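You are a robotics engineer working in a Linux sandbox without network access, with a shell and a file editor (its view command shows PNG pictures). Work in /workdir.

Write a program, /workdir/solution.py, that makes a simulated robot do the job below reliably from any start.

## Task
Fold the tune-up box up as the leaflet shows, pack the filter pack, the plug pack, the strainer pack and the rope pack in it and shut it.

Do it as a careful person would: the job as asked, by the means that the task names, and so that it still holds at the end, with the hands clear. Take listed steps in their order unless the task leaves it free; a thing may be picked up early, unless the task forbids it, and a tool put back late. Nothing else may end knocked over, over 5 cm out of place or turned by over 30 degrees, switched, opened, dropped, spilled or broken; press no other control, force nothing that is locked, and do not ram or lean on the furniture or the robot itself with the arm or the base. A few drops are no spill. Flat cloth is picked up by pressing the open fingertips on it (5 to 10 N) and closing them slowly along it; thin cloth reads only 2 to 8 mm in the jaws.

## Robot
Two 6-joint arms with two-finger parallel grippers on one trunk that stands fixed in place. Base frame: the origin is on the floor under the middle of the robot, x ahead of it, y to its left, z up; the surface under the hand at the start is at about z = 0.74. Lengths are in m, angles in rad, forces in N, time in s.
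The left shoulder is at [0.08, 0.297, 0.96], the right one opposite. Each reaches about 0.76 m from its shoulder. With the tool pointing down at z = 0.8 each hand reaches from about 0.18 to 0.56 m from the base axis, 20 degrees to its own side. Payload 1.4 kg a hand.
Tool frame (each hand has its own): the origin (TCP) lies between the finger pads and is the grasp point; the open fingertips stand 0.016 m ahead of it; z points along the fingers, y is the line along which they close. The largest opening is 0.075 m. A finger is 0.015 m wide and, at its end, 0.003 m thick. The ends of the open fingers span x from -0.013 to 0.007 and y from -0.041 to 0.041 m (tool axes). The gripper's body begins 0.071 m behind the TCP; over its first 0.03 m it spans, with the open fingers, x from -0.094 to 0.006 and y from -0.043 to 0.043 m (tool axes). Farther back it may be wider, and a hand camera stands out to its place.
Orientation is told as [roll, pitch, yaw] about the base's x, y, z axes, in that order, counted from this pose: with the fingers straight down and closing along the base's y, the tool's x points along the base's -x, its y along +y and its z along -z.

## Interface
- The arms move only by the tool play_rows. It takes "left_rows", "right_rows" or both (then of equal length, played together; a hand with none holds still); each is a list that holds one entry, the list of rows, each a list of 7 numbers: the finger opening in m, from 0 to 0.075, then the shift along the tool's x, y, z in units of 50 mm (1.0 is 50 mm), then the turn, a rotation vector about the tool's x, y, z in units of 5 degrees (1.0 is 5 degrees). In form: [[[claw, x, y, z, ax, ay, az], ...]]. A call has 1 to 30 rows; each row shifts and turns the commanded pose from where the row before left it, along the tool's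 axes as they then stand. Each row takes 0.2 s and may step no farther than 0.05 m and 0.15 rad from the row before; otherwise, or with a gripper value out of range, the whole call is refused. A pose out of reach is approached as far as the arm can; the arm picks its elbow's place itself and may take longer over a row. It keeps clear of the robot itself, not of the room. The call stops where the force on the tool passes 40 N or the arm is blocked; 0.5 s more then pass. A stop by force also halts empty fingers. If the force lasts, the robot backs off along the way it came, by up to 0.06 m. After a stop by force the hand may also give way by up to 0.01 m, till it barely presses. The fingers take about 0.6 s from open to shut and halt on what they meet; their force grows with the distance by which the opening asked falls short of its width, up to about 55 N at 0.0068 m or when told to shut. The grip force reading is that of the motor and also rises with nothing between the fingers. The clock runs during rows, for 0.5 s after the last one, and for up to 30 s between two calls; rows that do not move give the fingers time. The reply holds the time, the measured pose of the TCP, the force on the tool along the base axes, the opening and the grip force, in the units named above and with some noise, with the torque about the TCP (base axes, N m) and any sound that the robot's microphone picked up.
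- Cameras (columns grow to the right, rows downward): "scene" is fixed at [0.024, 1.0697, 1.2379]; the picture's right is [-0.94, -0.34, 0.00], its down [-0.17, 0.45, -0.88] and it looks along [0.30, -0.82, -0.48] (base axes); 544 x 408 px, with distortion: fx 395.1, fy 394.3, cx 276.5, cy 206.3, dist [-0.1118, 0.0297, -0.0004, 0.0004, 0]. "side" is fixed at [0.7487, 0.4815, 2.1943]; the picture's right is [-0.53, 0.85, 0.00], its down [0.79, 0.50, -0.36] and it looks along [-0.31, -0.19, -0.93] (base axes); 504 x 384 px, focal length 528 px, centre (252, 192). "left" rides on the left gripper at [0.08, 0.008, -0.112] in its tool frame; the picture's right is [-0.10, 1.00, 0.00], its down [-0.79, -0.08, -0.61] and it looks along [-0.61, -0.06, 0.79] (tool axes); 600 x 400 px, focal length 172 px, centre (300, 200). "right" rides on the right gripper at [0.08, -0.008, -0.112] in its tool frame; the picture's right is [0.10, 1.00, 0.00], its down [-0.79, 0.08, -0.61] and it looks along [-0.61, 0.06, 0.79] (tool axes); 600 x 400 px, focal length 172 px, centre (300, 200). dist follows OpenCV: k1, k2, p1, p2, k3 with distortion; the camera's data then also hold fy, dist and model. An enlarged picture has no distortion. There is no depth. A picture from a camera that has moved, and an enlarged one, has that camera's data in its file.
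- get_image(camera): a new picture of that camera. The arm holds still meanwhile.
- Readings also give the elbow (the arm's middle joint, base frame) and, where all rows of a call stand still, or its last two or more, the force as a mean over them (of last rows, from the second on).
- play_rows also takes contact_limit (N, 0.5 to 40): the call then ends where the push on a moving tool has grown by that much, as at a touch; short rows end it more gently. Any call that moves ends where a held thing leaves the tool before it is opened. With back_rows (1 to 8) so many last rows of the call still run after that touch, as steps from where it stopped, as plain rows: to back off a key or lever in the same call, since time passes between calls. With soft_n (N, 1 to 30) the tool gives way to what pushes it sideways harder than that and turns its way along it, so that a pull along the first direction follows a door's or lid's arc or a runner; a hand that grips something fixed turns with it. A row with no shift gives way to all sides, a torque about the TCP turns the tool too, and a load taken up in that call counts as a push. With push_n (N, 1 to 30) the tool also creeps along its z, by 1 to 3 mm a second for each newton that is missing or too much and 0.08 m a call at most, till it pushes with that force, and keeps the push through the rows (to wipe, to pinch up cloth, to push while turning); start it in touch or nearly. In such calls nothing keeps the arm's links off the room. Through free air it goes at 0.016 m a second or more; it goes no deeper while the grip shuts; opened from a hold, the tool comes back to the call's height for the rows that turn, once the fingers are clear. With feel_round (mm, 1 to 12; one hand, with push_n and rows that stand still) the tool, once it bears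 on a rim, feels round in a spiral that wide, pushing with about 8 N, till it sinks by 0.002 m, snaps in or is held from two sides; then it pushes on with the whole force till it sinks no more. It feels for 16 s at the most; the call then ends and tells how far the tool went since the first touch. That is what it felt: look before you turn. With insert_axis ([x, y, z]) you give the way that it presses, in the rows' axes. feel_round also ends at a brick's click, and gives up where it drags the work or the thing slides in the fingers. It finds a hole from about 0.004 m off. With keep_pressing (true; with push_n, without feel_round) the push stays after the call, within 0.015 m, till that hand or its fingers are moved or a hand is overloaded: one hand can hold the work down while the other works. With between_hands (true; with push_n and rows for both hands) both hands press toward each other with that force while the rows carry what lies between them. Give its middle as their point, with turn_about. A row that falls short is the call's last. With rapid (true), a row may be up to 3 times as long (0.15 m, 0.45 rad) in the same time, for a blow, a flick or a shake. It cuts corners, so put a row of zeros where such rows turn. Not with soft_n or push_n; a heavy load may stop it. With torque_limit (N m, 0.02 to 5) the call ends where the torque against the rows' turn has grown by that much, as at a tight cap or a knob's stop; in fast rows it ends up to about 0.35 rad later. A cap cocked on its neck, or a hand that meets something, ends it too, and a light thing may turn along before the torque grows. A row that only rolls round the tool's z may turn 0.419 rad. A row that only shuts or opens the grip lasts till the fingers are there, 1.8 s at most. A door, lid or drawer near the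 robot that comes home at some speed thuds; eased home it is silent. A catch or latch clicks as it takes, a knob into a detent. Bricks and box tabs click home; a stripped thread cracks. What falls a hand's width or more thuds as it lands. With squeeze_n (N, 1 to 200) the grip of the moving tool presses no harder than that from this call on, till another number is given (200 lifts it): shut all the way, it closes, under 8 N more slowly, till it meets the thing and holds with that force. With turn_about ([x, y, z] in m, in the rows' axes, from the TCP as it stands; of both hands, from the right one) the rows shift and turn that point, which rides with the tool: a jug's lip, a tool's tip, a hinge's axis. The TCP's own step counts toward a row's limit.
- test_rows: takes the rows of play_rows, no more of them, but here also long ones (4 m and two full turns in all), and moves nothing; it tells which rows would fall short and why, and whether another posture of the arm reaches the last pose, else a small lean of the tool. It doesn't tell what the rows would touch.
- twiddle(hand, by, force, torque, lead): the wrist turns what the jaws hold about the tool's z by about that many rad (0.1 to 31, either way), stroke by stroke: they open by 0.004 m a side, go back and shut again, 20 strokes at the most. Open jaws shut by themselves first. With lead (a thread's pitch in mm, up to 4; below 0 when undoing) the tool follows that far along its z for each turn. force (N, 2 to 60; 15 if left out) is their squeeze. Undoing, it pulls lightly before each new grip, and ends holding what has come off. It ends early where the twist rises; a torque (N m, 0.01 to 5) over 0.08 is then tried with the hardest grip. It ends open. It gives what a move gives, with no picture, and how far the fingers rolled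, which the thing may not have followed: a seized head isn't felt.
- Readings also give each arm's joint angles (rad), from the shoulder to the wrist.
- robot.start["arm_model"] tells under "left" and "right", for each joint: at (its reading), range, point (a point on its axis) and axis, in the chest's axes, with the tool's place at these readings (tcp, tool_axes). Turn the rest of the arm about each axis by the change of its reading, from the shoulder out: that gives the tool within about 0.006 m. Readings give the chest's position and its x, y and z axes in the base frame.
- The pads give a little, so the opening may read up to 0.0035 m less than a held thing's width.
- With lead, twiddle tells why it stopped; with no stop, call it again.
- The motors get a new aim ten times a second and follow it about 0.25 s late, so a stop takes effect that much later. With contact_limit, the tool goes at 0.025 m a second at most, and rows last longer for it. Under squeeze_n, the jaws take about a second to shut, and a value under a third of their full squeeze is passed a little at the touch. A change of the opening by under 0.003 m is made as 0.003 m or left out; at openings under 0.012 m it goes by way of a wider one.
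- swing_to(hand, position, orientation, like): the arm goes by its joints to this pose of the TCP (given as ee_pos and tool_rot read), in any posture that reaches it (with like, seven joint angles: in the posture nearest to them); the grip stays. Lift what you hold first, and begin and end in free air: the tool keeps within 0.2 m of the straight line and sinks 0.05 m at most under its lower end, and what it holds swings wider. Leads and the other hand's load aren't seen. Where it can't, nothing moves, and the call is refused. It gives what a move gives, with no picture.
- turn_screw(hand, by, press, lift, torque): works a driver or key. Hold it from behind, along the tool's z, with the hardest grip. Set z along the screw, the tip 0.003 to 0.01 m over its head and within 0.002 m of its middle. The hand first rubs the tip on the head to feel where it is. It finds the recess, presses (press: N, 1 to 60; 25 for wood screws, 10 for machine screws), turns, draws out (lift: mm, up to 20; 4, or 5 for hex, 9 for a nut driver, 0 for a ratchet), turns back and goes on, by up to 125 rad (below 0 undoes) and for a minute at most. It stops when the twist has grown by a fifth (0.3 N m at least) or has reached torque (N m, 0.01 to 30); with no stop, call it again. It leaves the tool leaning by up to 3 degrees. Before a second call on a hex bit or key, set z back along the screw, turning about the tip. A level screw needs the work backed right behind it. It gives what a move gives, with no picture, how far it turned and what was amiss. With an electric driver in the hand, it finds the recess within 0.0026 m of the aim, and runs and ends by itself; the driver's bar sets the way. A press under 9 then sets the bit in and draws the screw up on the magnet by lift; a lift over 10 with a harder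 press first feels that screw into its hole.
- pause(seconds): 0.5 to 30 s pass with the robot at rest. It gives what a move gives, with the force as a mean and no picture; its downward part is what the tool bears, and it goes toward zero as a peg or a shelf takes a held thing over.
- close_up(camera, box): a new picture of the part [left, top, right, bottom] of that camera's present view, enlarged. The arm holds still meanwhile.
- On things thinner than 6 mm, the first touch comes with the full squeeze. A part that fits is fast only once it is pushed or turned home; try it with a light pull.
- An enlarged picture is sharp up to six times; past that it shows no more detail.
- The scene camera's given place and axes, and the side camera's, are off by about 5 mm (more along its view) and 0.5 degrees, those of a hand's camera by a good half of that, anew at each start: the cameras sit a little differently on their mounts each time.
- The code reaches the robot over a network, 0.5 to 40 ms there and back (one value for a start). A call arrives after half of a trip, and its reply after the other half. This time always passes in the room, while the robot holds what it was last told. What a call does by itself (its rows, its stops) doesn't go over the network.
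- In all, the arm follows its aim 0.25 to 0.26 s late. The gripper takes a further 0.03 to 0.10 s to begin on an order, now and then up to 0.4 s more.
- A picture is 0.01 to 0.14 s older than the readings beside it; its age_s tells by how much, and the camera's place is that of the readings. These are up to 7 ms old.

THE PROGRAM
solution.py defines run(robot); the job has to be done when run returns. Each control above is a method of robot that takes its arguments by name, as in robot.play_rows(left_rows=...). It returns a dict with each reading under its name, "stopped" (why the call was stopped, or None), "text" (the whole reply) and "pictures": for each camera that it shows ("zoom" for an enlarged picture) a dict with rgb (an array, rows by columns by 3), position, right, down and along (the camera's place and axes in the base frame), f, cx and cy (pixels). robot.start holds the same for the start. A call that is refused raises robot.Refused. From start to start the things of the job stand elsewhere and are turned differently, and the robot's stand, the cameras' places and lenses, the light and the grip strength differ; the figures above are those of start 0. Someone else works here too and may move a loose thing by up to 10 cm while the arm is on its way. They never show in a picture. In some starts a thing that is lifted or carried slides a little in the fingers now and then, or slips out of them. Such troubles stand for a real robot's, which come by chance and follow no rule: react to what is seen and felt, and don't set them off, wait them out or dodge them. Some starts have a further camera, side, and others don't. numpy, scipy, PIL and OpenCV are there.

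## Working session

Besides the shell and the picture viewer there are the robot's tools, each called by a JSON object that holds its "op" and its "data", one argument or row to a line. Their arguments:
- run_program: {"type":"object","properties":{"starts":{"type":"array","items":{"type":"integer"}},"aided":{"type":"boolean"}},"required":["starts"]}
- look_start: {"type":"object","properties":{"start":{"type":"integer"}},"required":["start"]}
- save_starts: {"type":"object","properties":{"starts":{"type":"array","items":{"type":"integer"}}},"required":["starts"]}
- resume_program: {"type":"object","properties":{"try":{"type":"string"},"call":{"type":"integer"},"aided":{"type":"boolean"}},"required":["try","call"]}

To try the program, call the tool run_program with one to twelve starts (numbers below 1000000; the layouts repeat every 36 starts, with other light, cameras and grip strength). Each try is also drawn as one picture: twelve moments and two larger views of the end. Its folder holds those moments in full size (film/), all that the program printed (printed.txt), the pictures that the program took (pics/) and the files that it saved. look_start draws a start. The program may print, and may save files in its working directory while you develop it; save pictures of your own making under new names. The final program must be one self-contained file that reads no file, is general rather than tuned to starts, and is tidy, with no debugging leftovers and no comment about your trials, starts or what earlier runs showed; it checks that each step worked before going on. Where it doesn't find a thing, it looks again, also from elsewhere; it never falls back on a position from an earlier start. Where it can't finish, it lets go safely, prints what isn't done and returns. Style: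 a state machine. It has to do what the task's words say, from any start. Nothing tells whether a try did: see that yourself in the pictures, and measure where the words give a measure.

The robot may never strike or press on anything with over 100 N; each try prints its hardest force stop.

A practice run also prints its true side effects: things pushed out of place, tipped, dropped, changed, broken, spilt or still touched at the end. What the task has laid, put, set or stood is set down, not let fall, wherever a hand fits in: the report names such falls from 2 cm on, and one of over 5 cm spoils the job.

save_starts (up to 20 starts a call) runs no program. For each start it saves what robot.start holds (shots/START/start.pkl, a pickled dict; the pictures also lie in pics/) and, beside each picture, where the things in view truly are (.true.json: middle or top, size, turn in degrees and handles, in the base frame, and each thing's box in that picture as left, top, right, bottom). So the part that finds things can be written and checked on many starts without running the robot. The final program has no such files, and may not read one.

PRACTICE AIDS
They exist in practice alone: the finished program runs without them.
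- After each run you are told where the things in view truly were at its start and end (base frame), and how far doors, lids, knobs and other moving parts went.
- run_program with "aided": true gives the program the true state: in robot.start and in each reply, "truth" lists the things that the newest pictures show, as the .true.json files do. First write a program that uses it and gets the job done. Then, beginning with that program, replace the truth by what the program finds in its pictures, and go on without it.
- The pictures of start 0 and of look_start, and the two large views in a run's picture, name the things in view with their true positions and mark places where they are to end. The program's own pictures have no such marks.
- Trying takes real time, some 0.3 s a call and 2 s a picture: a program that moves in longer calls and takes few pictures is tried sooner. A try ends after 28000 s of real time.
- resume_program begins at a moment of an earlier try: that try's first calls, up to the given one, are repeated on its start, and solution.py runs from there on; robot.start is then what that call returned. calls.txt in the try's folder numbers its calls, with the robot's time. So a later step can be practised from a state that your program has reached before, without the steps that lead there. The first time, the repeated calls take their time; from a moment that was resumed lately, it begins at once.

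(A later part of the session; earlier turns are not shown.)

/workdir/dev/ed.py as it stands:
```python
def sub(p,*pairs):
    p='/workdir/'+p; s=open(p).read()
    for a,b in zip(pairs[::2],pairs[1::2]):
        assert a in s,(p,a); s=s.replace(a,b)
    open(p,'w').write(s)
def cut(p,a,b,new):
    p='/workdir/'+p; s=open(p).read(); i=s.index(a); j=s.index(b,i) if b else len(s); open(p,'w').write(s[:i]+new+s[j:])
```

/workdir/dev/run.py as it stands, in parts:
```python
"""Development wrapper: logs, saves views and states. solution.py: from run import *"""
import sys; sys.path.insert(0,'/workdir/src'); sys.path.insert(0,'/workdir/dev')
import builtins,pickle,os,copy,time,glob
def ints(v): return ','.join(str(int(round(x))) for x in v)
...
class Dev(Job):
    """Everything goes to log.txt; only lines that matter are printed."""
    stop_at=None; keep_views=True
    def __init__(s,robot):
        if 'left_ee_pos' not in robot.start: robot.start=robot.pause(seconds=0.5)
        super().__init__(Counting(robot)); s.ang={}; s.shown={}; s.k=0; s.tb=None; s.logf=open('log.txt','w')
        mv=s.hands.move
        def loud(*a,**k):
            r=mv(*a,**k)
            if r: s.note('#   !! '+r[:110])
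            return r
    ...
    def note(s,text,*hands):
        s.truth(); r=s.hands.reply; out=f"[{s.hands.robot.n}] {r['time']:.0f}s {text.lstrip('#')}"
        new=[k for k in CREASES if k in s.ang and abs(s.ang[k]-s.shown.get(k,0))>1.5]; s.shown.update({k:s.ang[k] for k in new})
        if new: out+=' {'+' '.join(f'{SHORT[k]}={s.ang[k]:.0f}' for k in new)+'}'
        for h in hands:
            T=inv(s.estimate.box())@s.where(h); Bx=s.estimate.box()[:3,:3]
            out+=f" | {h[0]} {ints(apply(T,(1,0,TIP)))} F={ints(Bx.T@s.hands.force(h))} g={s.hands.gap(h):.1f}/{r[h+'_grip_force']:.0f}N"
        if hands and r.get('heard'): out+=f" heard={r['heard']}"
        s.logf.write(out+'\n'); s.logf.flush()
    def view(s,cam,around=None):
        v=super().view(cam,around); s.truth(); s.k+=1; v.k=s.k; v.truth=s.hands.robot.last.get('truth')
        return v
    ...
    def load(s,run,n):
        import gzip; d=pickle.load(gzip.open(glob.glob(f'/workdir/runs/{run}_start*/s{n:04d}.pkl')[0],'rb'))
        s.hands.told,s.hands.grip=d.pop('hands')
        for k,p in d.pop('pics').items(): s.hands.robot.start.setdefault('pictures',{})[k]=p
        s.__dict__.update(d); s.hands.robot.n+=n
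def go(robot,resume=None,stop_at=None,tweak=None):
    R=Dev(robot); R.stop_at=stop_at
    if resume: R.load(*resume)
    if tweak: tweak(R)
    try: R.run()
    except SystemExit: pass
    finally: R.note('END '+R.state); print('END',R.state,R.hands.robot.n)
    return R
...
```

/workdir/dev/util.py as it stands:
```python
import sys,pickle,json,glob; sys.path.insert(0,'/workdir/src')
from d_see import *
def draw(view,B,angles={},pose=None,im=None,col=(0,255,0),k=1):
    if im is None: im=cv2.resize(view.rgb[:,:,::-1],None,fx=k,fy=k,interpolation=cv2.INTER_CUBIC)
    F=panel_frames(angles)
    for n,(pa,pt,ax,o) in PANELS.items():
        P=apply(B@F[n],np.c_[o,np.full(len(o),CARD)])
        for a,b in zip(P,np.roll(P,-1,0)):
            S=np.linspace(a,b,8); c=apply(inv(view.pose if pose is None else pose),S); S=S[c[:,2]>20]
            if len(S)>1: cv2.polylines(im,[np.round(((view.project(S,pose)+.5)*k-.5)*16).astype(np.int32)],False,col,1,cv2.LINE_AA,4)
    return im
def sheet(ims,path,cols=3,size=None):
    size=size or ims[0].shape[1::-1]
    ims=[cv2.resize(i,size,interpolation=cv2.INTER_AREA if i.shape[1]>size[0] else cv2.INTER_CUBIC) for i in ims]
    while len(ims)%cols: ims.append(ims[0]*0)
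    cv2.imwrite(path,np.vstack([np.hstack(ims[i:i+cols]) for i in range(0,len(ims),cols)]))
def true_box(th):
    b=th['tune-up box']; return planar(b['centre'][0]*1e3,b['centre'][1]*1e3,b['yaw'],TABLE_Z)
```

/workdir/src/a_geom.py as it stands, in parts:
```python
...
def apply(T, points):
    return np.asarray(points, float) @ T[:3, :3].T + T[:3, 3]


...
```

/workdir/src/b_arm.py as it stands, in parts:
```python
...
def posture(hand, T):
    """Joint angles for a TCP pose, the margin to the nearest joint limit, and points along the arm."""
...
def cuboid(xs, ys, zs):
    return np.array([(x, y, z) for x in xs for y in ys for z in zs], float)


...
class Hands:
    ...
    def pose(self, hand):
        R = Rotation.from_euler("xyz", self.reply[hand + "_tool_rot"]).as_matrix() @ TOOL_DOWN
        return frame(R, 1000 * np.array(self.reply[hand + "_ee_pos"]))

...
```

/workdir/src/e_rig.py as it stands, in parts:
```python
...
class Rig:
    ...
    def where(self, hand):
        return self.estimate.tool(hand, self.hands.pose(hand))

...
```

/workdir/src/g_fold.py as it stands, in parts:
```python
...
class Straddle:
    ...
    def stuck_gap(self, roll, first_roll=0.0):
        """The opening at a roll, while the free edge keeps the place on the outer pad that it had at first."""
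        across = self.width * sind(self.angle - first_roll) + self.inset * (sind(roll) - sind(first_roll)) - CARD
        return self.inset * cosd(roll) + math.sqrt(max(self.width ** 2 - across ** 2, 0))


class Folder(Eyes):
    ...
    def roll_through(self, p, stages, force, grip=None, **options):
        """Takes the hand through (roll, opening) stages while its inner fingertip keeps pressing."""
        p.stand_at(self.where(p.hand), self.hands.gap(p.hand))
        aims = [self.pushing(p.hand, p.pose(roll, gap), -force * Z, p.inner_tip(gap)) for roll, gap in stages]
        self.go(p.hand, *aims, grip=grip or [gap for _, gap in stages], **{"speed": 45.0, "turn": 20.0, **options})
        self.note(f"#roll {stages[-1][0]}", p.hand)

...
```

```bash
cd /workdir; grep -v 'sight \|best ' runs/095_start21/log.txt | cut -c1-150 | sed -n 1,110p
```

```text
[0] 0s == survey
[1] 0s fit s 12 0.98 d=6,3,0
[1] 0s    v1 at 466,36,-1 
[2] 0s fit l 70 0.99 d=-3,3,1
[2] 0s    v2 at 463,39,0 
[3] 0s fit r 70 0.97 d=-34,-2,1
[3] 0s    v3 at 429,37,0  ERR -33,-2,1
[6] 0s leaflet 702,23,2 52
[8] 0s    p8 filter off by -5,2 -2
[8] 0s    p7 plug off by -5,1 -6
[9] 0s    p9 strainer off by -4,-3 -2
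[10] 0s    p10 rope off by -4,-2 -1
[13] 9s fit l 24 0.98 d=28,-1,-1
[13] 9s    v11 at 457,36,0 
[15] 12s fit l 24 0.98 d=-2,-2,0
[15] 12s    v12 at 455,34,-1  ERR -7,-5,0
[17] 15s fit l 24 1.00 d=0,3,0
[17] 15s    v13 at 455,37,-1 
[19] 18s fit l 24 0.99 d=-1,0,0
[19] 18s    v14 at 454,37,-1  ERR -8,-2,0
[21] 23s fit l 24 0.98 d=2,-1,0
[21] 23s    v15 at 455,36,-1 
[23] 27s fit l 24 0.99 d=0,1,0
[23] 27s    v16 at 455,37,-1  ERR -7,-2,0
[25] 32s fit l 24 0.99 d=0,1,0
[25] 32s    v17 at 455,38,-1  ERR -7,-1,0
[27] 38s fit l 24 0.99 d=-2,0,0
[27] 38s    v18 at 453,38,-1  ERR -9,-1,0
[30] 46s fit r 24 1.00 d=1,-2,0
[30] 46s    v19 at 454,37,-1  ERR -8,-2,0
[32] 49s fit r 24 1.00 d=-1,-2,0
[32] 49s    v20 at 453,35,-1  ERR -9,-4,0
[34] 52s fit r 24 0.95 d=-4,-1,0
[34] 52s    v21 at 450,34,-1  ERR -12,-5,0
[36] 56s fit r 24 0.99 d=3,3,0
[36] 56s    v22 at 453,37,-1  ERR -9,-2,0
[38] 60s fit r 24 0.96 d=-2,1,0
[38] 60s    v23 at 450,37,-1  ERR -12,-2,0
[40] 65s fit r 24 0.98 d=0,-1,0
[40] 65s    v24 at 451,36,-2  ERR -11,-3,-1
[42] 69s fit r 24 0.98 d=0,1,0
[42] 69s    v25 at 450,37,-1  ERR -12,-2,0
[44] 76s fit r 24 0.97 d=-1,0,0
[44] 76s    v26 at 450,37,-1  ERR -12,-2,0
[47] 85s fit l 24 0.96 d=5,1,0
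[47] 85s    v27 at 455,38,-1  ERR -7,-1,0
[49] 85s fit l 24 0.95 d=0,1,0
[49] 85s    v29 at 455,39,-1  ERR -7,0,0
[52] 95s fit r 24 0.93 d=0,-1,0
[52] 95s    v30 at 454,38,-2  ERR -8,-1,-1
[54] 95s fit r 24 0.96 d=0,0,0
[54] 95s    v32 at 455,38,-2  ERR -7,-1,-1
[70] 135s edges 282/-0.8 -632/87.8
[72] 135s    p40 filter off by -11,2 -2
[73] 135s    p41 plug off by -10,0 -2
[74] 135s    p42 rope off by -9,-3 -0
[74] 135s == make_room
[76] 138s    p43 filter off by -15,-1 -1
[79] 144s took filter | r -94,-318,7 F=0,1,-1 g=50.8/11N
[80] 146s == make_room
[82] 150s held filter 1,1,-7 0,3,0 3.4 0.67
[84] 154s    !! stopped in row 2 (right hand): the force on the tool changed by as much as was asked; the commanded pose now l
[84] 154s down filter 2.2 | r -110,-517,8 F=0,0,1 g=50.8/11N
[88] 156s == make_room
[90] 162s    p47 plug off by -12,-4 -1
[93] 168s took plug | r 27,-267,8 F=2,0,1 g=24.5/14N
[94] 170s == make_room
[96] 173s held plug -2,0,-4 0,-1,0 0.6 0.53
[98] 177s    !! stopped in row 3 (right hand): the force on the tool changed by as much as was asked; the commanded pose now l
[98] 177s down plug -2.4 | r -32,-514,9 F=2,-1,2 g=24.5/15N
[102] 180s    p50 plug off by -16,-5 -0
[102] 180s == make_room
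[102] 180s == raise_sides
[106] 192s fit l 24 0.97 d=-1,0,0
[106] 192s    v51 at 454,38,-2  ERR -8,-1,-1
[110] 196s    !! stopped in row 3 (left hand): the force on the tool passed its limit at 43 N (the readings are from after the 
[110] 196s RECOVER the arm was stopped: stopped in row 3 (left hand): the force on the tool passed its limit at 43 N (the readings are from after the 
[118] 206s fit s+l+r 130 0.98 d=1,0,0
[118] 206s    v54 at 454,38,-2 nS=1/0 ERR -8,-1,-1
[120] 206s    p56 plug off by -15,0 0
[121] 206s == raise_sides
[123] 215s fit l 24 0.96 d=0,-1,0
[123] 215s    v58 at 454,37,-2  ERR -8,-2,-1
[128] 220s    !! stopped in row 2 (left hand): the force on the tool passed its limit at 46 N (the readings are from after the 
[128] 220s RECOVER the arm was stopped: stopped in row 2 (left hand): the force on the tool passed its limit at 46 N (the readings are from after the 
[136] 230s fit s+l+r 130 0.98 d=0,0,0
[136] 230s    v61 at 454,37,-2 nS=0/0 ERR -8,-2,-1
[138] 230s    p63 plug off by -15,0 0
[139] 230s == raise_sides
[142] 239s fit l 24 0.97 d=0,0,0
[142] 239s    v65 at 454,37,-2  ERR -8,-2,-1
[147] 245s    !! stopped in row 2 (left hand): the force on the tool passed its limit at 44 N (the readings are from after the 
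[147] 245s RECOVER the arm was stopped: stopped in row 2 (left hand): the force on the tool passed its limit at 44 N (the readings are from after the 
[155] 255s fit s+l+r 130 0.98 d=0,0,0
[155] 255s    v68 at 454,37,-2 nS=0/0 ERR -8,-2,-1
[157] 255s    p70 plug off by -16,-1 -0
[157] 255s == raise_sides
[160] 264s fit l 24 0.96 d=0,0,0
[160] 264s    v71 at 454,37,-2  ERR -8,-2,-1
[165] 269s    !! stopped in row 3 (left hand): the force on the tool passed its limit at 52 N (the readings are from after the 
[165] 269s RECOVER the arm was stopped: stopped in row 3 (left hand): the force on the tool passed its limit at 52 N (the readings are from after the 
[173] 280s fit s+l+r 130 0.99 d=0,0,0
[173] 280s    v74 at 454,37,-2 nS=0/0 ERR -8,-2,-1
[175] 280s    p76 plug off by -16,-1 -0
[176] 280s    p77 rope off by -13,-3 0
[176] 280s == raise_sides
[179] 289s fit l 24 0.97 d=0,0,0
[179] 289s    v78 at 454,37,-2  ERR -8,-2,-1
[184] 294s    !! stopped in row 2 (left hand): the force on the tool passed its limit at 46 N (the readings are from after the 
[184] 294s RECOVER the arm was stopped: stopped in row 2 (left hand): the force on the tool passed its limit at 46 N (the readings are from after the 
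```

```bash
cd /workdir; sed -n 104,112p runs/095_start21/calls.txt | cut -c1-300; sed -n 123,129p runs/095_start21/calls.txt | cut -c1-300; grep -v 'sight \|best \| fit \| v[0-9]* at\| p[0-9]* ' runs/095_start0/log.txt | cut -c1-150 | sed -n 1,130p
```

```text
104 190.8 s play_rows
105 191.6 s play_rows
106 191.6 s get_image
107 193.3 s play_rows
108 194.2 s play_rows
109 195.1 s play_rows
110 196.2 s play_rows
111 197.1 s play_rows
112 198.0 s play_rows
123 214.8 s get_image
124 216.5 s play_rows
125 217.4 s play_rows
126 218.4 s play_rows
127 219.3 s play_rows
128 220.1 s play_rows
129 221.1 s play_rows
[0] 0s == survey
[6] 0s leaflet 609,257,9 102
[41] 65s edges 192/0.0 -448/90.8
[46] 65s == make_room
[51] 75s took filter | r -266,-307,9 F=0,0,3 g=50.7/12N
[52] 76s == make_room
[54] 81s held filter -1,2,-8 0,0,0 0.3 0.53
[56] 85s    !! stopped in row 3 (right hand): the force on the tool changed by as much as was asked; the commanded pose now l
[56] 85s down filter -2.0 | r -372,-624,14 F=2,-2,0 g=51.0/10N
[59] 87s == make_room
[65] 99s took strainer | r -40,-312,5 F=-2,0,-1 g=29.1/13N
[66] 100s == make_room
[68] 106s held strainer 1,2,-6 0,0,0 0.3 0.47
[70] 110s    !! stopped in row 3 (right hand): the force on the tool changed by as much as was asked; the commanded pose now l
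[70] 110s down strainer -4.0 | r -250,-703,6 F=1,1,1 g=29.1/14N
[73] 112s == make_room
[82] 130s took plug | r -216,-184,8 F=2,1,0 g=24.4/14N
[83] 132s == make_room
[86] 142s held plug 4,-1,-9 0,-8,0 0.7 0.53
[89] 147s down plug -7.6 | r -134,-754,8 F=2,-2,3 g=24.4/15N
[92] 150s == make_room
[97] 162s pressed | r 49,-431,17 F=-1,0,4 g=0.0/38N
[98] 166s pulled | r -95,-439,20 F=2,1,1 g=0.0/37N
[101] 168s == make_room
[106] 178s took rope | r -90,-433,8 F=0,0,1 g=48.9/11N
[107] 179s == make_room
[109] 183s held rope -3,-1,-6 0,4,0 0.3 0.53
[111] 187s    !! stopped in row 3 (right hand): the force on the tool changed by as much as was asked; the commanded pose now l
[111] 187s down rope -4.6 | r -151,-662,7 F=-2,0,1 g=48.9/11N
[114] 189s == make_room
[114] 189s == raise_sides
[119] 199s touched 3 | l 117,1,3 F=1,0,8 g=74.9/0N
[120] 200s pressed | l 112,2,-1 F=1,-1,20 g=74.9/0N
[121] 201s level 0.4 lever 36
[122] 202s level 0.8 lever 36
[123] 203s level 1.2 lever 33
[124] 204s level 1.6 lever 34
[125] 205s level 2.0 lever -35
[126] 211s shut | l 110,2,-1 F=5,-2,20 g=68.9/13N
[127] 213s roll 12 {fS=20} | l 109,1,8 F=1,0,21 g=67.9/12N
[128] 214s roll 26 {fS=10} | l 102,2,13 F=1,-1,16 g=54.1/0N
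[129] 220s held | l 102,2,13 F=-2,-1,21 g=54.1/0N
[130] 222s roll 23 | l 115,1,19 F=-3,0,9 g=74.6/0N
[134] 224s == raise_sides
[139] 230s touched 3 | l 118,50,3 F=-2,-1,9 g=74.6/0N
[140] 231s pressed | l 117,50,0 F=3,-3,22 g=74.6/0N
[141] 232s roll 0.0 | l 114,51,0 F=2,-3,21 g=64.7/9N
[142] 234s roll 20 | l 110,51,10 F=-2,-1,20 g=54.9/0N
[143] 235s roll 40 | l 102,53,17 F=-6,-2,24 g=51.0/0N
[144] 241s held | l 102,53,17 F=-6,-2,22 g=51.0/0N
[145] 242s roll 37 | l 115,52,26 F=-5,-1,14 g=74.6/0N
[149] 246s == raise_sides
[153] 250s touched 3 | l 117,0,3 F=-3,0,5 g=74.9/0N
[154] 251s pressed | l 116,0,1 F=-1,0,16 g=74.9/0N
[155] 253s roll 0.0 | l 113,1,1 F=1,0,18 g=66.8/8N
[156] 254s roll 20 | l 108,1,11 F=1,-1,17 g=55.4/0N
[157] 256s roll 40 | l 98,2,17 F=-1,-1,16 g=48.1/0N
[158] 261s held | l 98,2,17 F=0,-1,14 g=48.1/0N
[159] 263s roll 37 | l 111,2,27 F=-1,0,9 g=74.6/0N
[163] 266s == raise_sides
[167] 270s touched 3 | l 117,0,3 F=-2,0,6 g=74.9/0N
[168] 271s pressed | l 116,0,1 F=-1,0,17 g=74.9/0N
[169] 273s roll 0.0 | l 113,1,1 F=1,0,18 g=67.1/9N
[170] 274s roll 20 | l 106,2,10 F=0,-3,17 g=52.5/0N
[171] 276s roll 40 | l 98,3,16 F=-1,-2,16 g=48.6/0N
[172] 282s held | l 98,3,16 F=-2,-3,17 g=48.6/0N
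[173] 283s roll 37 | l 112,3,26 F=-4,-2,10 g=74.6/0N
[177] 286s == raise_sides
[181] 291s touched 3 | l 116,0,3 F=2,-1,8 g=74.9/0N
[182] 292s pressed | l 115,0,1 F=3,-3,19 g=74.6/0N
[183] 293s roll 0.0 {fS=12} | l 113,1,1 F=3,-1,19 g=66.3/9N
[184] 295s roll 20 {fS=28} | l 108,2,11 F=0,-1,20 g=59.8/6N
[185] 296s roll 40 {fS=12} | l 100,2,17 F=-3,-2,19 g=50.7/0N
[186] 302s held | l 100,2,17 F=-1,-1,17 g=50.7/0N
[187] 304s roll 37 | l 112,1,26 F=-2,-1,10 g=74.1/0N
[191] 307s == raise_sides
[195] 311s touched 3 | l 117,1,3 F=-2,1,6 g=74.6/0N
[196] 312s pressed | l 116,1,1 F=0,-1,18 g=74.4/0N
[197] 314s roll 0.0 | l 113,3,1 F=2,-1,19 g=66.8/9N
[198] 315s roll 20 | l 109,3,11 F=1,-1,15 g=52.8/0N
[199] 317s roll 40 | l 101,4,17 F=-2,-3,19 g=49.1/0N
[200] 322s held | l 101,4,17 F=-3,-2,18 g=49.1/0N
[201] 324s roll 37 | l 114,3,27 F=-1,-1,12 g=74.6/0N
[205] 327s == raise_sides
[209] 332s touched 3 | l 117,0,3 F=3,-1,7 g=74.9/0N
[210] 333s pressed | l 116,0,1 F=0,0,18 g=74.9/0N
[211] 334s roll 0.0 {fS=14} | l 113,1,1 F=3,-1,20 g=67.1/10N
[212] 336s    !! stopped in row 4 (left hand): the force on the tool passed its limit at 40 N (the readings are from after the 
[212] 336s RECOVER the arm was stopped: stopped in row 4 (left hand): the force on the tool passed its limit at 40 N (the readings are from after the 
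[222] 342s == raise_sides
[226] 351s touched 3 | l 118,1,3 F=-2,1,6 g=74.9/0N
[227] 352s pressed | l 117,2,1 F=-2,1,15 g=74.9/0N
[228] 353s roll 0.0 | l 114,2,2 F=2,-2,18 g=66.8/8N
[229] 354s roll 20 {fS=29} | l 109,2,12 F=2,-1,12 g=57.7/2N
[230] 356s roll 40 {fS=14} | l 101,3,18 F=0,-1,14 g=50.4/0N
[231] 361s held | l 101,3,18 F=0,-1,14 g=50.4/0N
[232] 363s roll 37 | l 113,2,28 F=0,-2,6 g=74.6/0N
[236] 366s == raise_sides
[243] 374s touched 3 | l 118,0,4 F=0,0,6 g=74.9/0N
[244] 375s pressed | l 117,-1,1 F=2,-1,17 g=74.9/0N
[245] 376s roll 0.0 | l 114,0,2 F=4,-1,17 g=64.7/8N
[246] 377s roll 20 {fS=31} | l 110,1,11 F=-2,-1,15 g=55.4/2N
[247] 379s roll 40 {fS=12} | l 103,2,18 F=3,-1,11 g=48.9/0N
[248] 384s held | l 103,2,18 F=2,-1,11 g=48.9/0N
[249] 386s roll 37 | l 116,2,27 F=1,-1,6 g=74.6/0N
[253] 389s == raise_sides
[257] 394s touched 3 | l 117,1,3 F=3,-1,7 g=74.9/0N
[258] 395s pressed | l 116,1,1 F=4,-2,19 g=74.9/0N
[259] 396s roll 0.0 | l 113,2,1 F=-1,-1,18 g=66.8/9N
[260] 398s roll 20 {fS=28} | l 108,2,12 F=3,0,16 g=57.5/1N
[261] 399s roll 40 {fS=14} | l 100,2,18 F=2,-1,11 g=50.2/0N
[262] 405s held | l 99,2,18 F=1,-1,12 g=50.2/0N
[263] 406s roll 37 | l 112,1,28 F=0,0,5 g=74.6/0N
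[267] 410s == raise_sides
[271] 414s touched 3 | l 118,1,3 F=-1,0,9 g=74.9/0N
[272] 415s pressed | l 117,1,1 F=0,-1,20 g=74.9/0N
[273] 416s roll 0.0 | l 114,2,1 F=-1,-2,20 g=64.7/10N
[274] 418s roll 20 {fS=33} | l 110,2,11 F=0,-2,19 g=55.6/2N
[275] 419s roll 40 {fS=12} | l 104,4,18 F=0,-2,14 g=49.4/0N
[276] 425s held | l 104,4,18 F=0,0,14 g=49.1/0N
[277] 426s roll 37 | l 117,3,27 F=-1,-2,7 g=74.4/0N
[281] 430s == raise_sides
[286] 435s touched 3 | l 117,1,3 F=-2,1,8 g=74.9/0N
[287] 436s pressed | l 116,1,2 F=3,-2,20 g=74.6/0N
[288] 438s roll 0.0 | l 113,2,1 F=3,-3,20 g=66.8/10N
[289] 439s    !! stopped in row 4 (left hand): the force on the tool passed its limit at 40 N (the readings are from after the  {fS=14}
[289] 439s RECOVER the arm was stopped: stopped in row 4 (left hand): the force on the tool passed its limit at 40 N (the readings are from after the 
[300] 446s == raise_sides
[304] 454s touched 3 | l 117,0,4 F=2,0,8 g=74.9/0N
[305] 455s pressed | l 116,0,2 F=3,-1,18 g=74.9/0N
```

View /workdir/runs/095_start21/film.png

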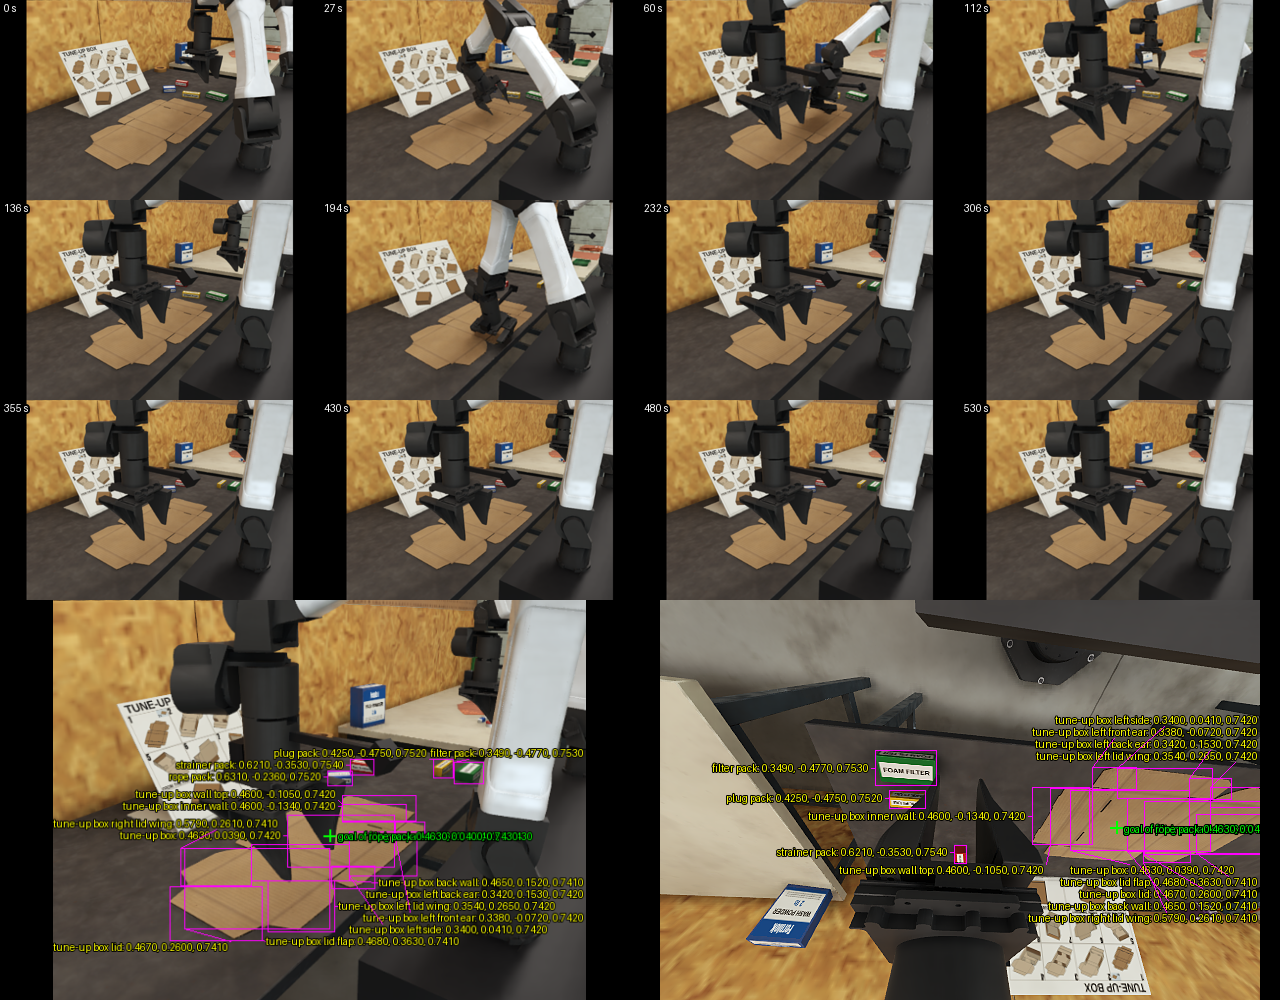

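```bash
cd /workdir; python3 - <<'E'
import sys; sys.path.insert(0,'/workdir/dev')
from ed import *
sub('dev/run.py',"        for h in hands:\n            T=inv","""        if s.tb:
            b=np.array([s.tb['centre'][0]*1e3,s.tb['centre'][1]*1e3,s.tb['yaw']]); d=b-getattr(s,'b0',b)
            if np.abs(d).max()>1.5 or not hasattr(s,'b0'): s.b0=b; out+=f' <moved {ints(d)}>'
        for h in hands:\n            T=inv""",
"            if r: s.note('#   !! '+r[:110])","            if r: s.note('#   !! '+r[:40]+r[52:90],*a[0])\n            elif s.verbose: s.note('#    .',*a[0])",
"stop_at=None; keep_views=True","stop_at=None; keep_views=True; verbose=False")
E
cat > solution.py <<'E'
import sys; sys.path.insert(0,'/workdir/dev')
from run import go
def tw(R): R.verbose=True
def run(robot): go(robot,resume=('095',102),tweak=tw,stop_at=lambda R:R.hands.robot.n>103)
E
sed -i "s#glob.glob(f'/workdir/runs/{run}_start\*/s{n:04d}.pkl')#glob.glob(f'/workdir/runs/{run if \"_\" in run else run+\"_start*\"}/s{n:04d}.pkl')#" dev/run.py; sed -i "s/'095'/'095_start21'/" solution.py; grep -n "glob.glob" dev/run.py | cut -c1-200
```

```text
84:        import gzip; d=pickle.load(gzip.open(glob.glob(f'/workdir/runs/{run if "_" in run else run+"_start*"}/s{n:04d}.pkl')[0],'rb'))
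```

{"op": "resume_program", "data": {
  "try": "095_start21",
  "call": 102,
  "aided": true
}}

```text
start 21: the program ran to its end; ended at 209 s after 20 calls; force stops 1, the hardest at 45 N; side effects: none; picture: runs/096_start21/film.png
truly, at the start (base frame, m): tune-up box middle [0.462, 0.039, 0.741], turned -1.0 degrees; filter pack middle [0.372, -0.276, 0.753], turned 173.0 degrees; tune-up box inside top [0.462, 0.041, 0.743], turned -1.0 degrees; plug pack middle [0.489, -0.223, 0.752], turned 16.0 degrees; strainer pack middle [0.621, -0.353, 0.754], turned 8.0 degrees; rope pack middle [0.631, -0.236, 0.752], turned -141.0 degrees; tune-up box left side middle [0.339, 0.042, 0.741], turned to 0.0 degrees (shut 90.0, open 0.0); tune-up box left front ear middle [0.337, -0.071, 0.741], turned to -0.0 degrees (shut 90.0, open 0.0); tune-up box left back ear middle [0.341, 0.154, 0.741], turned to 0.0 degrees (shut 90.0, open 0.0); tune-up box front wall middle [0.46, -0.074, 0.741], turned to -0.0 degrees (shut 90.0, open 0.0); tune-up box back wall middle [0.464, 0.153, 0.741], turned to -0.0 degrees (shut 90.0, open 0.0); tune-up box wall top middle [0.459, -0.104, 0.741], turned to -0.0 degrees (shut 90.0, open 0.0); tune-up box left lid wing middle [0.354, 0.266, 0.741], turned to 0.0 degrees (shut 90.0, open 0.0); tune-up box inner wall middle [0.459, -0.133, 0.741], turned to -0.0 degrees (shut 90.0, open 0.0); tune-up box lid middle [0.466, 0.261, 0.741], turned to 0.0 degrees (shut 90.0, open 0.0); tune-up box right side middle [0.585, 0.037, 0.741], turned to 0.0 degrees (shut 90.0, open 0.0)
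truly, at the end (base frame, m): tune-up box middle [0.462, 0.039, 0.741], turned -1.0 degrees; filter pack middle [0.349, -0.477, 0.753], turned 90.0 degrees; tune-up box inside top [0.462, 0.041, 0.743], turned -1.0 degrees; plug pack middle [0.425, -0.475, 0.752], turned -90.0 degrees; strainer pack middle [0.621, -0.353, 0.754], turned 8.0 degrees; rope pack middle [0.631, -0.236, 0.752], turned -141.0 degrees; tune-up box left lid wing middle [0.354, 0.266, 0.741], turned to 0.0 degrees (shut 90.0, open 0.0); tune-up box lid flap middle [0.468, 0.364, 0.741], turned to 0.0 degrees (shut 90.0, open 0.0); tune-up box lid middle [0.466, 0.261, 0.741], turned to 0.0 degrees (shut 90.0, open 0.0); tune-up box left back ear middle [0.341, 0.154, 0.741], turned to 0.0 degrees (shut 90.0, open 0.0); tune-up box back wall middle [0.464, 0.153, 0.741], turned to -0.0 degrees (shut 90.0, open 0.0); tune-up box inner wall middle [0.459, -0.133, 0.741], turned to -0.0 degrees (shut 90.0, open 0.0); tune-up box left front ear middle [0.337, -0.071, 0.741], turned to -0.0 degrees (shut 90.0, open 0.0); tune-up box right lid wing middle [0.579, 0.262, 0.741], turned to 0.0 degrees (shut 90.0, open 0.0); tune-up box wall top middle [0.459, -0.104, 0.741], turned to -0.0 degrees (shut 90.0, open 0.0); tune-up box left side middle [0.339, 0.042, 0.741], turned to 0.0 degrees (shut 90.0, open 0.0)
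truly, parts that move: tune-up box left side turns from 90 (shut) to 0 (open) degrees: 0 at the start, 0 to 0 on the way, 0 at the end; tune-up box left front ear turns from 90 (shut) to 0 (open) degrees: -0 at the start, -0 to -0 on the way, -0 at the end; tune-up box left back ear turns from 90 (shut) to 0 (open) degrees: 0 at the start, 0 to 0 on the way, 0 at the end; tune-up box front wall turns from 90 (shut) to 0 (open) degrees: -0 at the start, -0 to -0 on the way, -0 at the end; tune-up box back wall turns from 90 (shut) to 0 (open) degrees: -0 at the start, -0 to -0 on the way, -0 at the end; tune-up box wall top turns from 90 (shut) to 0 (open) degrees: -0 at the start, -0 to -0 on the way, -0 at the end; tune-up box left lid wing turns from 90 (shut) to 0 (open) degrees: 0 at the start, 0 to 0 on the way, 0 at the end; tune-up box inner wall turns from 90 (shut) to 0 (open) degrees: -0 at the start, -0 to -0 on the way, -0 at the end
raise_sides: the arm was stopped: stopped in row 3 (left hand): the force on the tool passed its limit at 45 N (the readings are from after the stop); the commanded pose is now the measured one
END raise_sides 122
```

```bash
cd /workdir; grep -v 'sight \|best ' runs/096_start21/log.txt | cut -c1-190 | head -24; sed -i "s/'095_start21',102/'095_start0',134/; s/n>103/n>150/" solution.py
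```

```text
[102] 180s == raise_sides <moved 0,0,0>
[103] 184s     . | r -193,-434,176 F=0,0,0 g=32.5/0N
[105] 192s     . | l -117,56,66 F=1,0,0 g=74.9/0N
[106] 192s fit l 24 0.98 d=-1,0,0
[106] 192s    v51 at 454,38,-2  ERR -8,-1,-1
[107] 193s     . | l -116,56,7 F=-2,3,7 g=74.9/0N
[108] 194s     . | l -117,56,6 F=1,7,13 g=74.9/0N
[109] 195s     . | l -117,55,5 F=-1,11,21 g=74.9/0N
[110] 196s     . | l -118,55,5 F=2,13,22 g=74.9/0N
[111] 197s    !! stopped in row 3 (left hand): the force passed its limit at 45 N (the readings | l -119,55,6 F=-1,5,10 g=74.9/0N
[111] 197s RECOVER the arm was stopped: stopped in row 3 (left hand): the force on the tool passed its limit at 45 N (the readings are from after the stop); the commanded pose is now the mea
[112] 198s     . | l -119,55,7 F=2,2,2 g=74.9/0N
[113] 199s     . | l -119,55,7 F=3,2,1 g=74.9/0N
[114] 200s     . | l -121,55,76 F=1,0,-2 g=74.9/0N
[116] 207s     . | l -214,345,175 F=1,0,0 g=74.9/0N
[119] 207s fit s+l+r 130 0.99 d=1,0,0
[119] 207s    v54 at 454,38,-2 nS=0/0 ERR -8,-1,-1
[121] 207s    p56 plug off by -15,0 -0
[122] 207s    p57 rope off by -12,-3 0
[122] 207s END raise_sides
```

{"op": "resume_program", "data": {
  "try": "095_start0",
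  "call": 134,
  "aided": true
}}

```text
start 0: the program ran to its end; ended at 267 s after 30 calls; force stops 0; side effects: none; picture: runs/097_start0/film.png
truly, at the start (base frame, m): tune-up box middle [0.415, 0.329, 0.741], turned 22.0 degrees; filter pack middle [0.283, -0.048, 0.753], turned -109.0 degrees; tune-up box inside top [0.414, 0.331, 0.743], turned 22.0 degrees; plug pack middle [0.28, 0.083, 0.752], turned 173.0 degrees; strainer pack middle [0.492, 0.034, 0.754], turned -161.0 degrees; rope pack middle [0.626, -0.037, 0.752], turned -42.0 degrees; tune-up box left side middle [0.301, 0.283, 0.741], turned to 0.0 degrees (shut 90.0, open 0.0); tune-up box left front ear middle [0.343, 0.179, 0.741], turned to -0.0 degrees (shut 90.0, open 0.0); tune-up box left back ear middle [0.259, 0.387, 0.741], turned to 0.0 degrees (shut 90.0, open 0.0); tune-up box front wall middle [0.458, 0.224, 0.741], turned to -0.0 degrees (shut 90.0, open 0.0); tune-up box back wall middle [0.372, 0.434, 0.741], turned to -0.0 degrees (shut 90.0, open 0.0); tune-up box wall top middle [0.469, 0.197, 0.741], turned to -0.0 degrees (shut 90.0, open 0.0); tune-up box inner wall middle [0.48, 0.17, 0.741], turned to -0.0 degrees (shut 90.0, open 0.0); tune-up box left lid wing middle [0.226, 0.495, 0.741], turned to 0.0 degrees (shut 90.0, open 0.0); tune-up box right side middle [0.529, 0.376, 0.741], turned to 0.0 degrees (shut 90.0, open 0.0); tune-up box lid middle [0.332, 0.534, 0.741], turned to 0.0 degrees (shut 90.0, open 0.0)
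truly, at the end (base frame, m): tune-up box middle [0.41, 0.329, 0.741], turned 22.0 degrees; filter pack middle [0.31, -0.379, 0.753], turned 179.0 degrees; tune-up box inside top [0.409, 0.33, 0.743], turned 22.0 degrees; plug pack middle [0.573, -0.405, 0.752], turned -2.0 degrees; strainer pack middle [0.45, -0.404, 0.754], turned 179.0 degrees; rope pack middle [0.53, -0.328, 0.752], turned -2.0 degrees; tune-up box right side middle [0.524, 0.375, 0.747], turned to 10.9 degrees (shut 90.0, open 0.0); tune-up box right back ear middle [0.482, 0.479, 0.747], turned to -0.0 degrees (shut 90.0, open 0.0); tune-up box back wall middle [0.368, 0.434, 0.741], turned to 0.0 degrees (shut 90.0, open 0.0); tune-up box right front ear middle [0.566, 0.27, 0.747], turned to 0.0 degrees (shut 90.0, open 0.0); tune-up box right lid wing middle [0.431, 0.579, 0.742], turned to 0.0 degrees (shut 90.0, open 0.0); tune-up box front wall middle [0.452, 0.224, 0.742], turned to 0.1 degrees (shut 90.0, open 0.0); tune-up box lid middle [0.327, 0.534, 0.741], turned to -0.0 degrees (shut 90.0, open 0.0); tune-up box wall top middle [0.464, 0.196, 0.742], turned to -0.0 degrees (shut 90.0, open 0.0); box folding leaflet middle [0.717, 0.275, 0.873], turned -80.0 degrees; tune-up box left side middle [0.296, 0.283, 0.742], turned to 0.0 degrees (shut 90.0, open 0.0)
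truly, parts that move: tune-up box left side turns from 90 (shut) to 0 (open) degrees: 0 at the start, 0 to 0 on the way, 0 at the end; tune-up box left front ear turns from 90 (shut) to 0 (open) degrees: -0 at the start, -0 to -0 on the way, -0 at the end; tune-up box left back ear turns from 90 (shut) to 0 (open) degrees: 0 at the start, 0 to 0 on the way, 0 at the end; tune-up box front wall turns from 90 (shut) to 0 (open) degrees: -0 at the start, -0 to 0.2 on the way, 0.1 at the end; tune-up box back wall turns from 90 (shut) to 0 (open) degrees: -0 at the start, -0 to 0.1 on the way, 0 at the end; tune-up box wall top turns from 90 (shut) to 0 (open) degrees: -0 at the start, -0 to -0 on the way, -0 at the end; tune-up box inner wall turns from 90 (shut) to 0 (open) degrees: -0 at the start, -0 to -0 on the way, -0 at the end; tune-up box left lid wing turns from 90 (shut) to 0 (open) degrees: 0 at the start, 0 to 0 on the way, 0 at the end
END raise_sides 164
```

```bash
cd /workdir; grep -v 'sight \|best \|  \. ' runs/097_start0/log.txt | cut -c1-190 | head -34; ls runs/096_start21/film runs/097_start0/film runs/097_start0/pics | head -50; cat > /tmp/q.py <<'E'
import sys; sys.path.insert(0,'/workdir/dev')
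from run import *
import gzip
for f in ('095_start21/s0102','095_start0/s0114'):
    d=pickle.load(gzip.open(f'/workdir/runs/{f}.pkl')); E=d['estimate']; sd=np.sqrt(np.diag(E.P)); print(f,d['learnt'])
    for h in HANDS:
        for k in ('arm','mount'): i=E.part[h,k][:9]; print(h,k,E.x[i],sd[i])
E
python3 /tmp/q.py
```

```text
[134] 224s == raise_sides {fS=10} <moved 0,0,0>
[136] 226s fit l 24 1.00 d=0,0,0
[136] 226s    v50 at 406,333,22  ERR -9,3,0
[139] 229s touched 3 | l 117,50,3 F=2,-1,10 g=74.6/0N
[140] 230s pressed | l 117,50,0 F=0,0,20 g=74.6/0N
[141] 232s roll 0.0 | l 113,51,1 F=3,-1,21 g=67.1/10N
[142] 233s roll 20 | l 107,52,10 F=-1,-3,22 g=55.4/0N
[143] 235s roll 40 | l 98,53,16 F=-6,-2,23 g=48.1/0N
[144] 240s held | l 98,53,16 F=-5,-2,22 g=48.1/0N
[145] 242s roll 37 | l 112,52,26 F=-4,-1,13 g=74.6/0N
[149] 245s fit l+s 24 0.98 d=-2,0,0
[149] 245s    v52 at 404,334,22 fS=11/10 ERR -9,4,0
[149] 245s == raise_sides
[151] 247s fit l 24 0.99 d=0,0,0
[151] 247s    v53 at 404,333,22  ERR -9,3,0
[154] 251s touched 6 | l 117,50,3 F=3,-2,10 g=74.9/0N
[155] 252s pressed | l 117,50,1 F=4,-2,18 g=74.9/0N
[156] 253s roll 0.0 | l 113,50,1 F=3,-1,19 g=67.3/10N
[157] 255s roll 20 | l 107,51,11 F=1,-1,18 g=55.6/0N
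[158] 256s roll 40 | l 98,52,16 F=-3,-2,19 g=48.4/0N
[159] 262s held | l 98,52,16 F=-3,-1,18 g=48.4/0N
[160] 263s roll 37 | l 112,51,27 F=-3,-1,10 g=74.6/0N
[164] 266s fit l+s 24 0.98 d=-3,0,0
[164] 266s    v55 at 401,333,22 fS=12/11 ERR -9,4,0
[164] 266s END raise_sides
runs/096_start21/film:
00_0s.png
01_15s.png
02_38s.png
03_52s.png
04_69s.png
05_95s.png
06_112s.png
07_134s.png
08_150s.png
09_173s.png
10_206s.png
11_209s.png

runs/097_start0/film:
00_0s.png
01_18s.png
02_43s.png
03_58s.png
04_76s.png
05_99s.png
06_119s.png
07_147s.png
08_178s.png
09_198s.png
10_235s.png
11_267s.png

runs/097_start0/pics:
162_zoom.json
162_zoom.png
164_left.json
164_left.png
177_left.json
177_left.png
178_zoom.json
178_zoom.png
180_left.json
180_left.png
194_left.json
194_left.png
195_zoom.json
195_zoom.png
095_start21/s0102 {'left', 'right'}
left arm [ 0.  -0.   0.9  2.2  0.9 -2.3  6.2 -1.6 -1.2] [1.2 0.9 1.3 1.1 0.2 0.4 9.  8.4 6.3]
left mount [ 1.3 -2.8 -1.6  0.1 -0.2 -0.2] [0.6 0.4 0.6 0.2 0.2 0.2]
right arm [-0.4  0.4  0.7  3.8  0.9  3.8  4.5 -0.   1.2] [1.2 0.9 1.3 1.2 0.2 0.3 9.5 8.4 6.2]
right mount [ 0.8 -0.5  5.4 -0.   0.1 -0.1] [0.5 0.4 0.5 0.1 0.2 0.2]
095_start0/s0114 {'left'}
left arm [-0.8 -0.3  0.9  3.6  1.7 -3.1  5.1 -1.9 -2.3] [ 1.3  0.9  1.2  1.1  0.2  0.4 10.1  8.6  5.7]
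left mount [-0.9 -1.1  0.6  0.1 -0.  -0.1] [0.6 0.5 0.6 0.2 0.2 0.2]
right arm [ 0.3  1.9 -1.4 -0.7  0.7 -1.6 -4.7 -1.7  3.7] [ 1.3  1.2  1.7  1.5  0.3  0.8 10.6  8.7  8.3]
right mount [ 0.6  0.1 -0.4 -0.1  0.1  0. ] [3.  3.1 3.1 0.3 0.3 0.3]
```

```bash
cd /workdir; cat > solution.py <<'E'
import sys; sys.path.insert(0,'/workdir/dev')
from run import *
def tw(R):
    ims=[]
    def snap(p):
        for cam,ar in ((p.hand,apply(R.where(p.hand),cuboid((-25,25),(-60,60),(-10,TIP+10)))),('scene',p.point+15*p.out+CORNERS*(55,55,30))):
            v=R.view(cam,ar); ims.append(v.rgb[:,:,::-1].copy())
        R.note('snap',p.hand); sheet(ims[::2]+ims[1::2],'/workdir/view/a.png',len(ims)//2,(380,280))
    def roll_up(p,legs,force,squeeze,turn,first_roll=0.0):
        R.note(f'pitch {p.pitch} side {p.side} angle {p.angle:.1f} inset {p.inset:.1f} q {ints(posture(p.hand,R.hands.pose(p.hand))[0])}'); snap(p)
        for roll in (6,12,18,24):
            st=[(roll,p.stuck_gap(roll,first_roll)-1.5)]
            R.roll_through(p,st,force,grip=st[-1][1]-12,squeeze_n=squeeze,turn=turn); snap(p)
        raise SystemExit
    R.roll_up=roll_up
def run(robot): go(robot,resume=('095_start0',134),tweak=tw,stop_at=lambda R:R.hands.robot.n>150)
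E
```

```text
(no output)
```

{"op": "resume_program", "data": {
  "try": "095_start0",
  "call": 134,
  "aided": true
}}

```text
start 0: the program ran to its end; ended at 238 s after 21 calls; force stops 0; side effects: kit box is still touched; picture: runs/098_start0/film.png
truly, at the start (base frame, m): tune-up box middle [0.415, 0.329, 0.741], turned 22.0 degrees; filter pack middle [0.283, -0.048, 0.753], turned -109.0 degrees; tune-up box inside top [0.414, 0.331, 0.743], turned 22.0 degrees; plug pack middle [0.28, 0.083, 0.752], turned 173.0 degrees; strainer pack middle [0.492, 0.034, 0.754], turned -161.0 degrees; rope pack middle [0.626, -0.037, 0.752], turned -42.0 degrees; tune-up box left side middle [0.301, 0.283, 0.741], turned to 0.0 degrees (shut 90.0, open 0.0); tune-up box left front ear middle [0.343, 0.179, 0.741], turned to -0.0 degrees (shut 90.0, open 0.0); tune-up box left back ear middle [0.259, 0.387, 0.741], turned to 0.0 degrees (shut 90.0, open 0.0); tune-up box front wall middle [0.458, 0.224, 0.741], turned to -0.0 degrees (shut 90.0, open 0.0); tune-up box back wall middle [0.372, 0.434, 0.741], turned to -0.0 degrees (shut 90.0, open 0.0); tune-up box wall top middle [0.469, 0.197, 0.741], turned to -0.0 degrees (shut 90.0, open 0.0); tune-up box inner wall middle [0.48, 0.17, 0.741], turned to -0.0 degrees (shut 90.0, open 0.0); tune-up box left lid wing middle [0.226, 0.495, 0.741], turned to 0.0 degrees (shut 90.0, open 0.0); tune-up box right side middle [0.529, 0.376, 0.741], turned to 0.0 degrees (shut 90.0, open 0.0); tune-up box lid middle [0.332, 0.534, 0.741], turned to 0.0 degrees (shut 90.0, open 0.0)
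truly, at the end (base frame, m): tune-up box middle [0.41, 0.328, 0.741], turned 22.0 degrees; filter pack middle [0.31, -0.379, 0.753], turned 179.0 degrees; tune-up box inside top [0.409, 0.329, 0.743], turned 22.0 degrees; plug pack middle [0.573, -0.405, 0.752], turned -2.0 degrees; strainer pack middle [0.45, -0.404, 0.754], turned 179.0 degrees; rope pack middle [0.53, -0.328, 0.752], turned -2.0 degrees; tune-up box right side middle [0.524, 0.373, 0.746], turned to 10.0 degrees (shut 90.0, open 0.0); tune-up box right back ear middle [0.482, 0.478, 0.746], turned to 0.0 degrees (shut 90.0, open 0.0); tune-up box back wall middle [0.368, 0.433, 0.742], turned to 0.1 degrees (shut 90.0, open 0.0); tune-up box right front ear middle [0.566, 0.269, 0.746], turned to 0.0 degrees (shut 90.0, open 0.0); tune-up box right lid wing middle [0.431, 0.578, 0.742], turned to 0.0 degrees (shut 90.0, open 0.0); tune-up box front wall middle [0.452, 0.222, 0.742], turned to 0.1 degrees (shut 90.0, open 0.0); tune-up box lid middle [0.327, 0.533, 0.742], turned to -0.1 degrees (shut 90.0, open 0.0); tune-up box wall top middle [0.464, 0.195, 0.742], turned to -0.0 degrees (shut 90.0, open 0.0); tune-up box left side middle [0.296, 0.281, 0.742], turned to 0.0 degrees (shut 90.0, open 0.0); tune-up box left back ear middle [0.254, 0.386, 0.742], turned to 0.0 degrees (shut 90.0, open 0.0)
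truly, parts that move: tune-up box left side turns from 90 (shut) to 0 (open) degrees: 0 at the start, 0 to 0 on the way, 0 at the end; tune-up box left front ear turns from 90 (shut) to 0 (open) degrees: -0 at the start, -0 to -0 on the way, -0 at the end; tune-up box left back ear turns from 90 (shut) to 0 (open) degrees: 0 at the start, 0 to 0 on the way, 0 at the end; tune-up box front wall turns from 90 (shut) to 0 (open) degrees: -0 at the start, -0 to 0.2 on the way, 0.1 at the end; tune-up box back wall turns from 90 (shut) to 0 (open) degrees: -0 at the start, -0 to 0.1 on the way, 0.1 at the end; tune-up box wall top turns from 90 (shut) to 0 (open) degrees: -0 at the start, -0 to -0 on the way, -0 at the end; tune-up box inner wall turns from 90 (shut) to 0 (open) degrees: -0 at the start, -0 to -0 on the way, -0 at the end; tune-up box left lid wing turns from 90 (shut) to 0 (open) degrees: 0 at the start, 0 to 0 on the way, 0 at the end
END raise_sides 155
```

```bash
cd /workdir; grep -v 'sight \|best \|  \. ' runs/098_start0/log.txt | cut -c1-190 | head -34
```

```text
[134] 224s == raise_sides {fS=10} <moved 0,0,0>
[136] 226s fit l 24 1.00 d=0,0,0
[136] 226s    v50 at 406,333,22  ERR -9,3,0
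[139] 229s touched 3 | l 118,50,3 F=-1,-1,9 g=74.6/0N
[140] 230s pressed | l 118,50,0 F=-1,0,20 g=74.6/0N
[141] 232s roll 0.0 | l 115,51,1 F=4,-2,20 g=63.7/10N
[141] 232s pitch 0 side -1 angle 10.1 inset 16.4 q -11,53,79,44,89,-75
[143] 232s snap | l 115,51,1 F=4,-2,20 g=63.7/10N
[144] 233s roll 6 {fS=18} | l 114,51,4 F=2,-2,21 g=63.2/8N
[146] 233s snap | l 114,51,4 F=2,-2,21 g=63.2/8N
[147] 234s roll 12 {fS=24} | l 113,52,7 F=2,-2,20 g=60.1/7N
[149] 234s snap | l 113,52,7 F=2,-2,20 g=60.1/7N
[150] 236s roll 18 {fS=28} <moved -2,-1,0> | l 112,52,10 F=-2,-1,18 g=56.4/6N
[152] 236s snap | l 112,52,10 F=-2,-1,18 g=56.4/6N
[153] 238s roll 24 {fS=10} <moved -3,-1,0> | l 110,52,12 F=-1,-1,19 g=51.7/0N
[155] 238s snap | l 110,52,12 F=-1,-1,19 g=51.7/0N
[155] 238s END raise_sides
```

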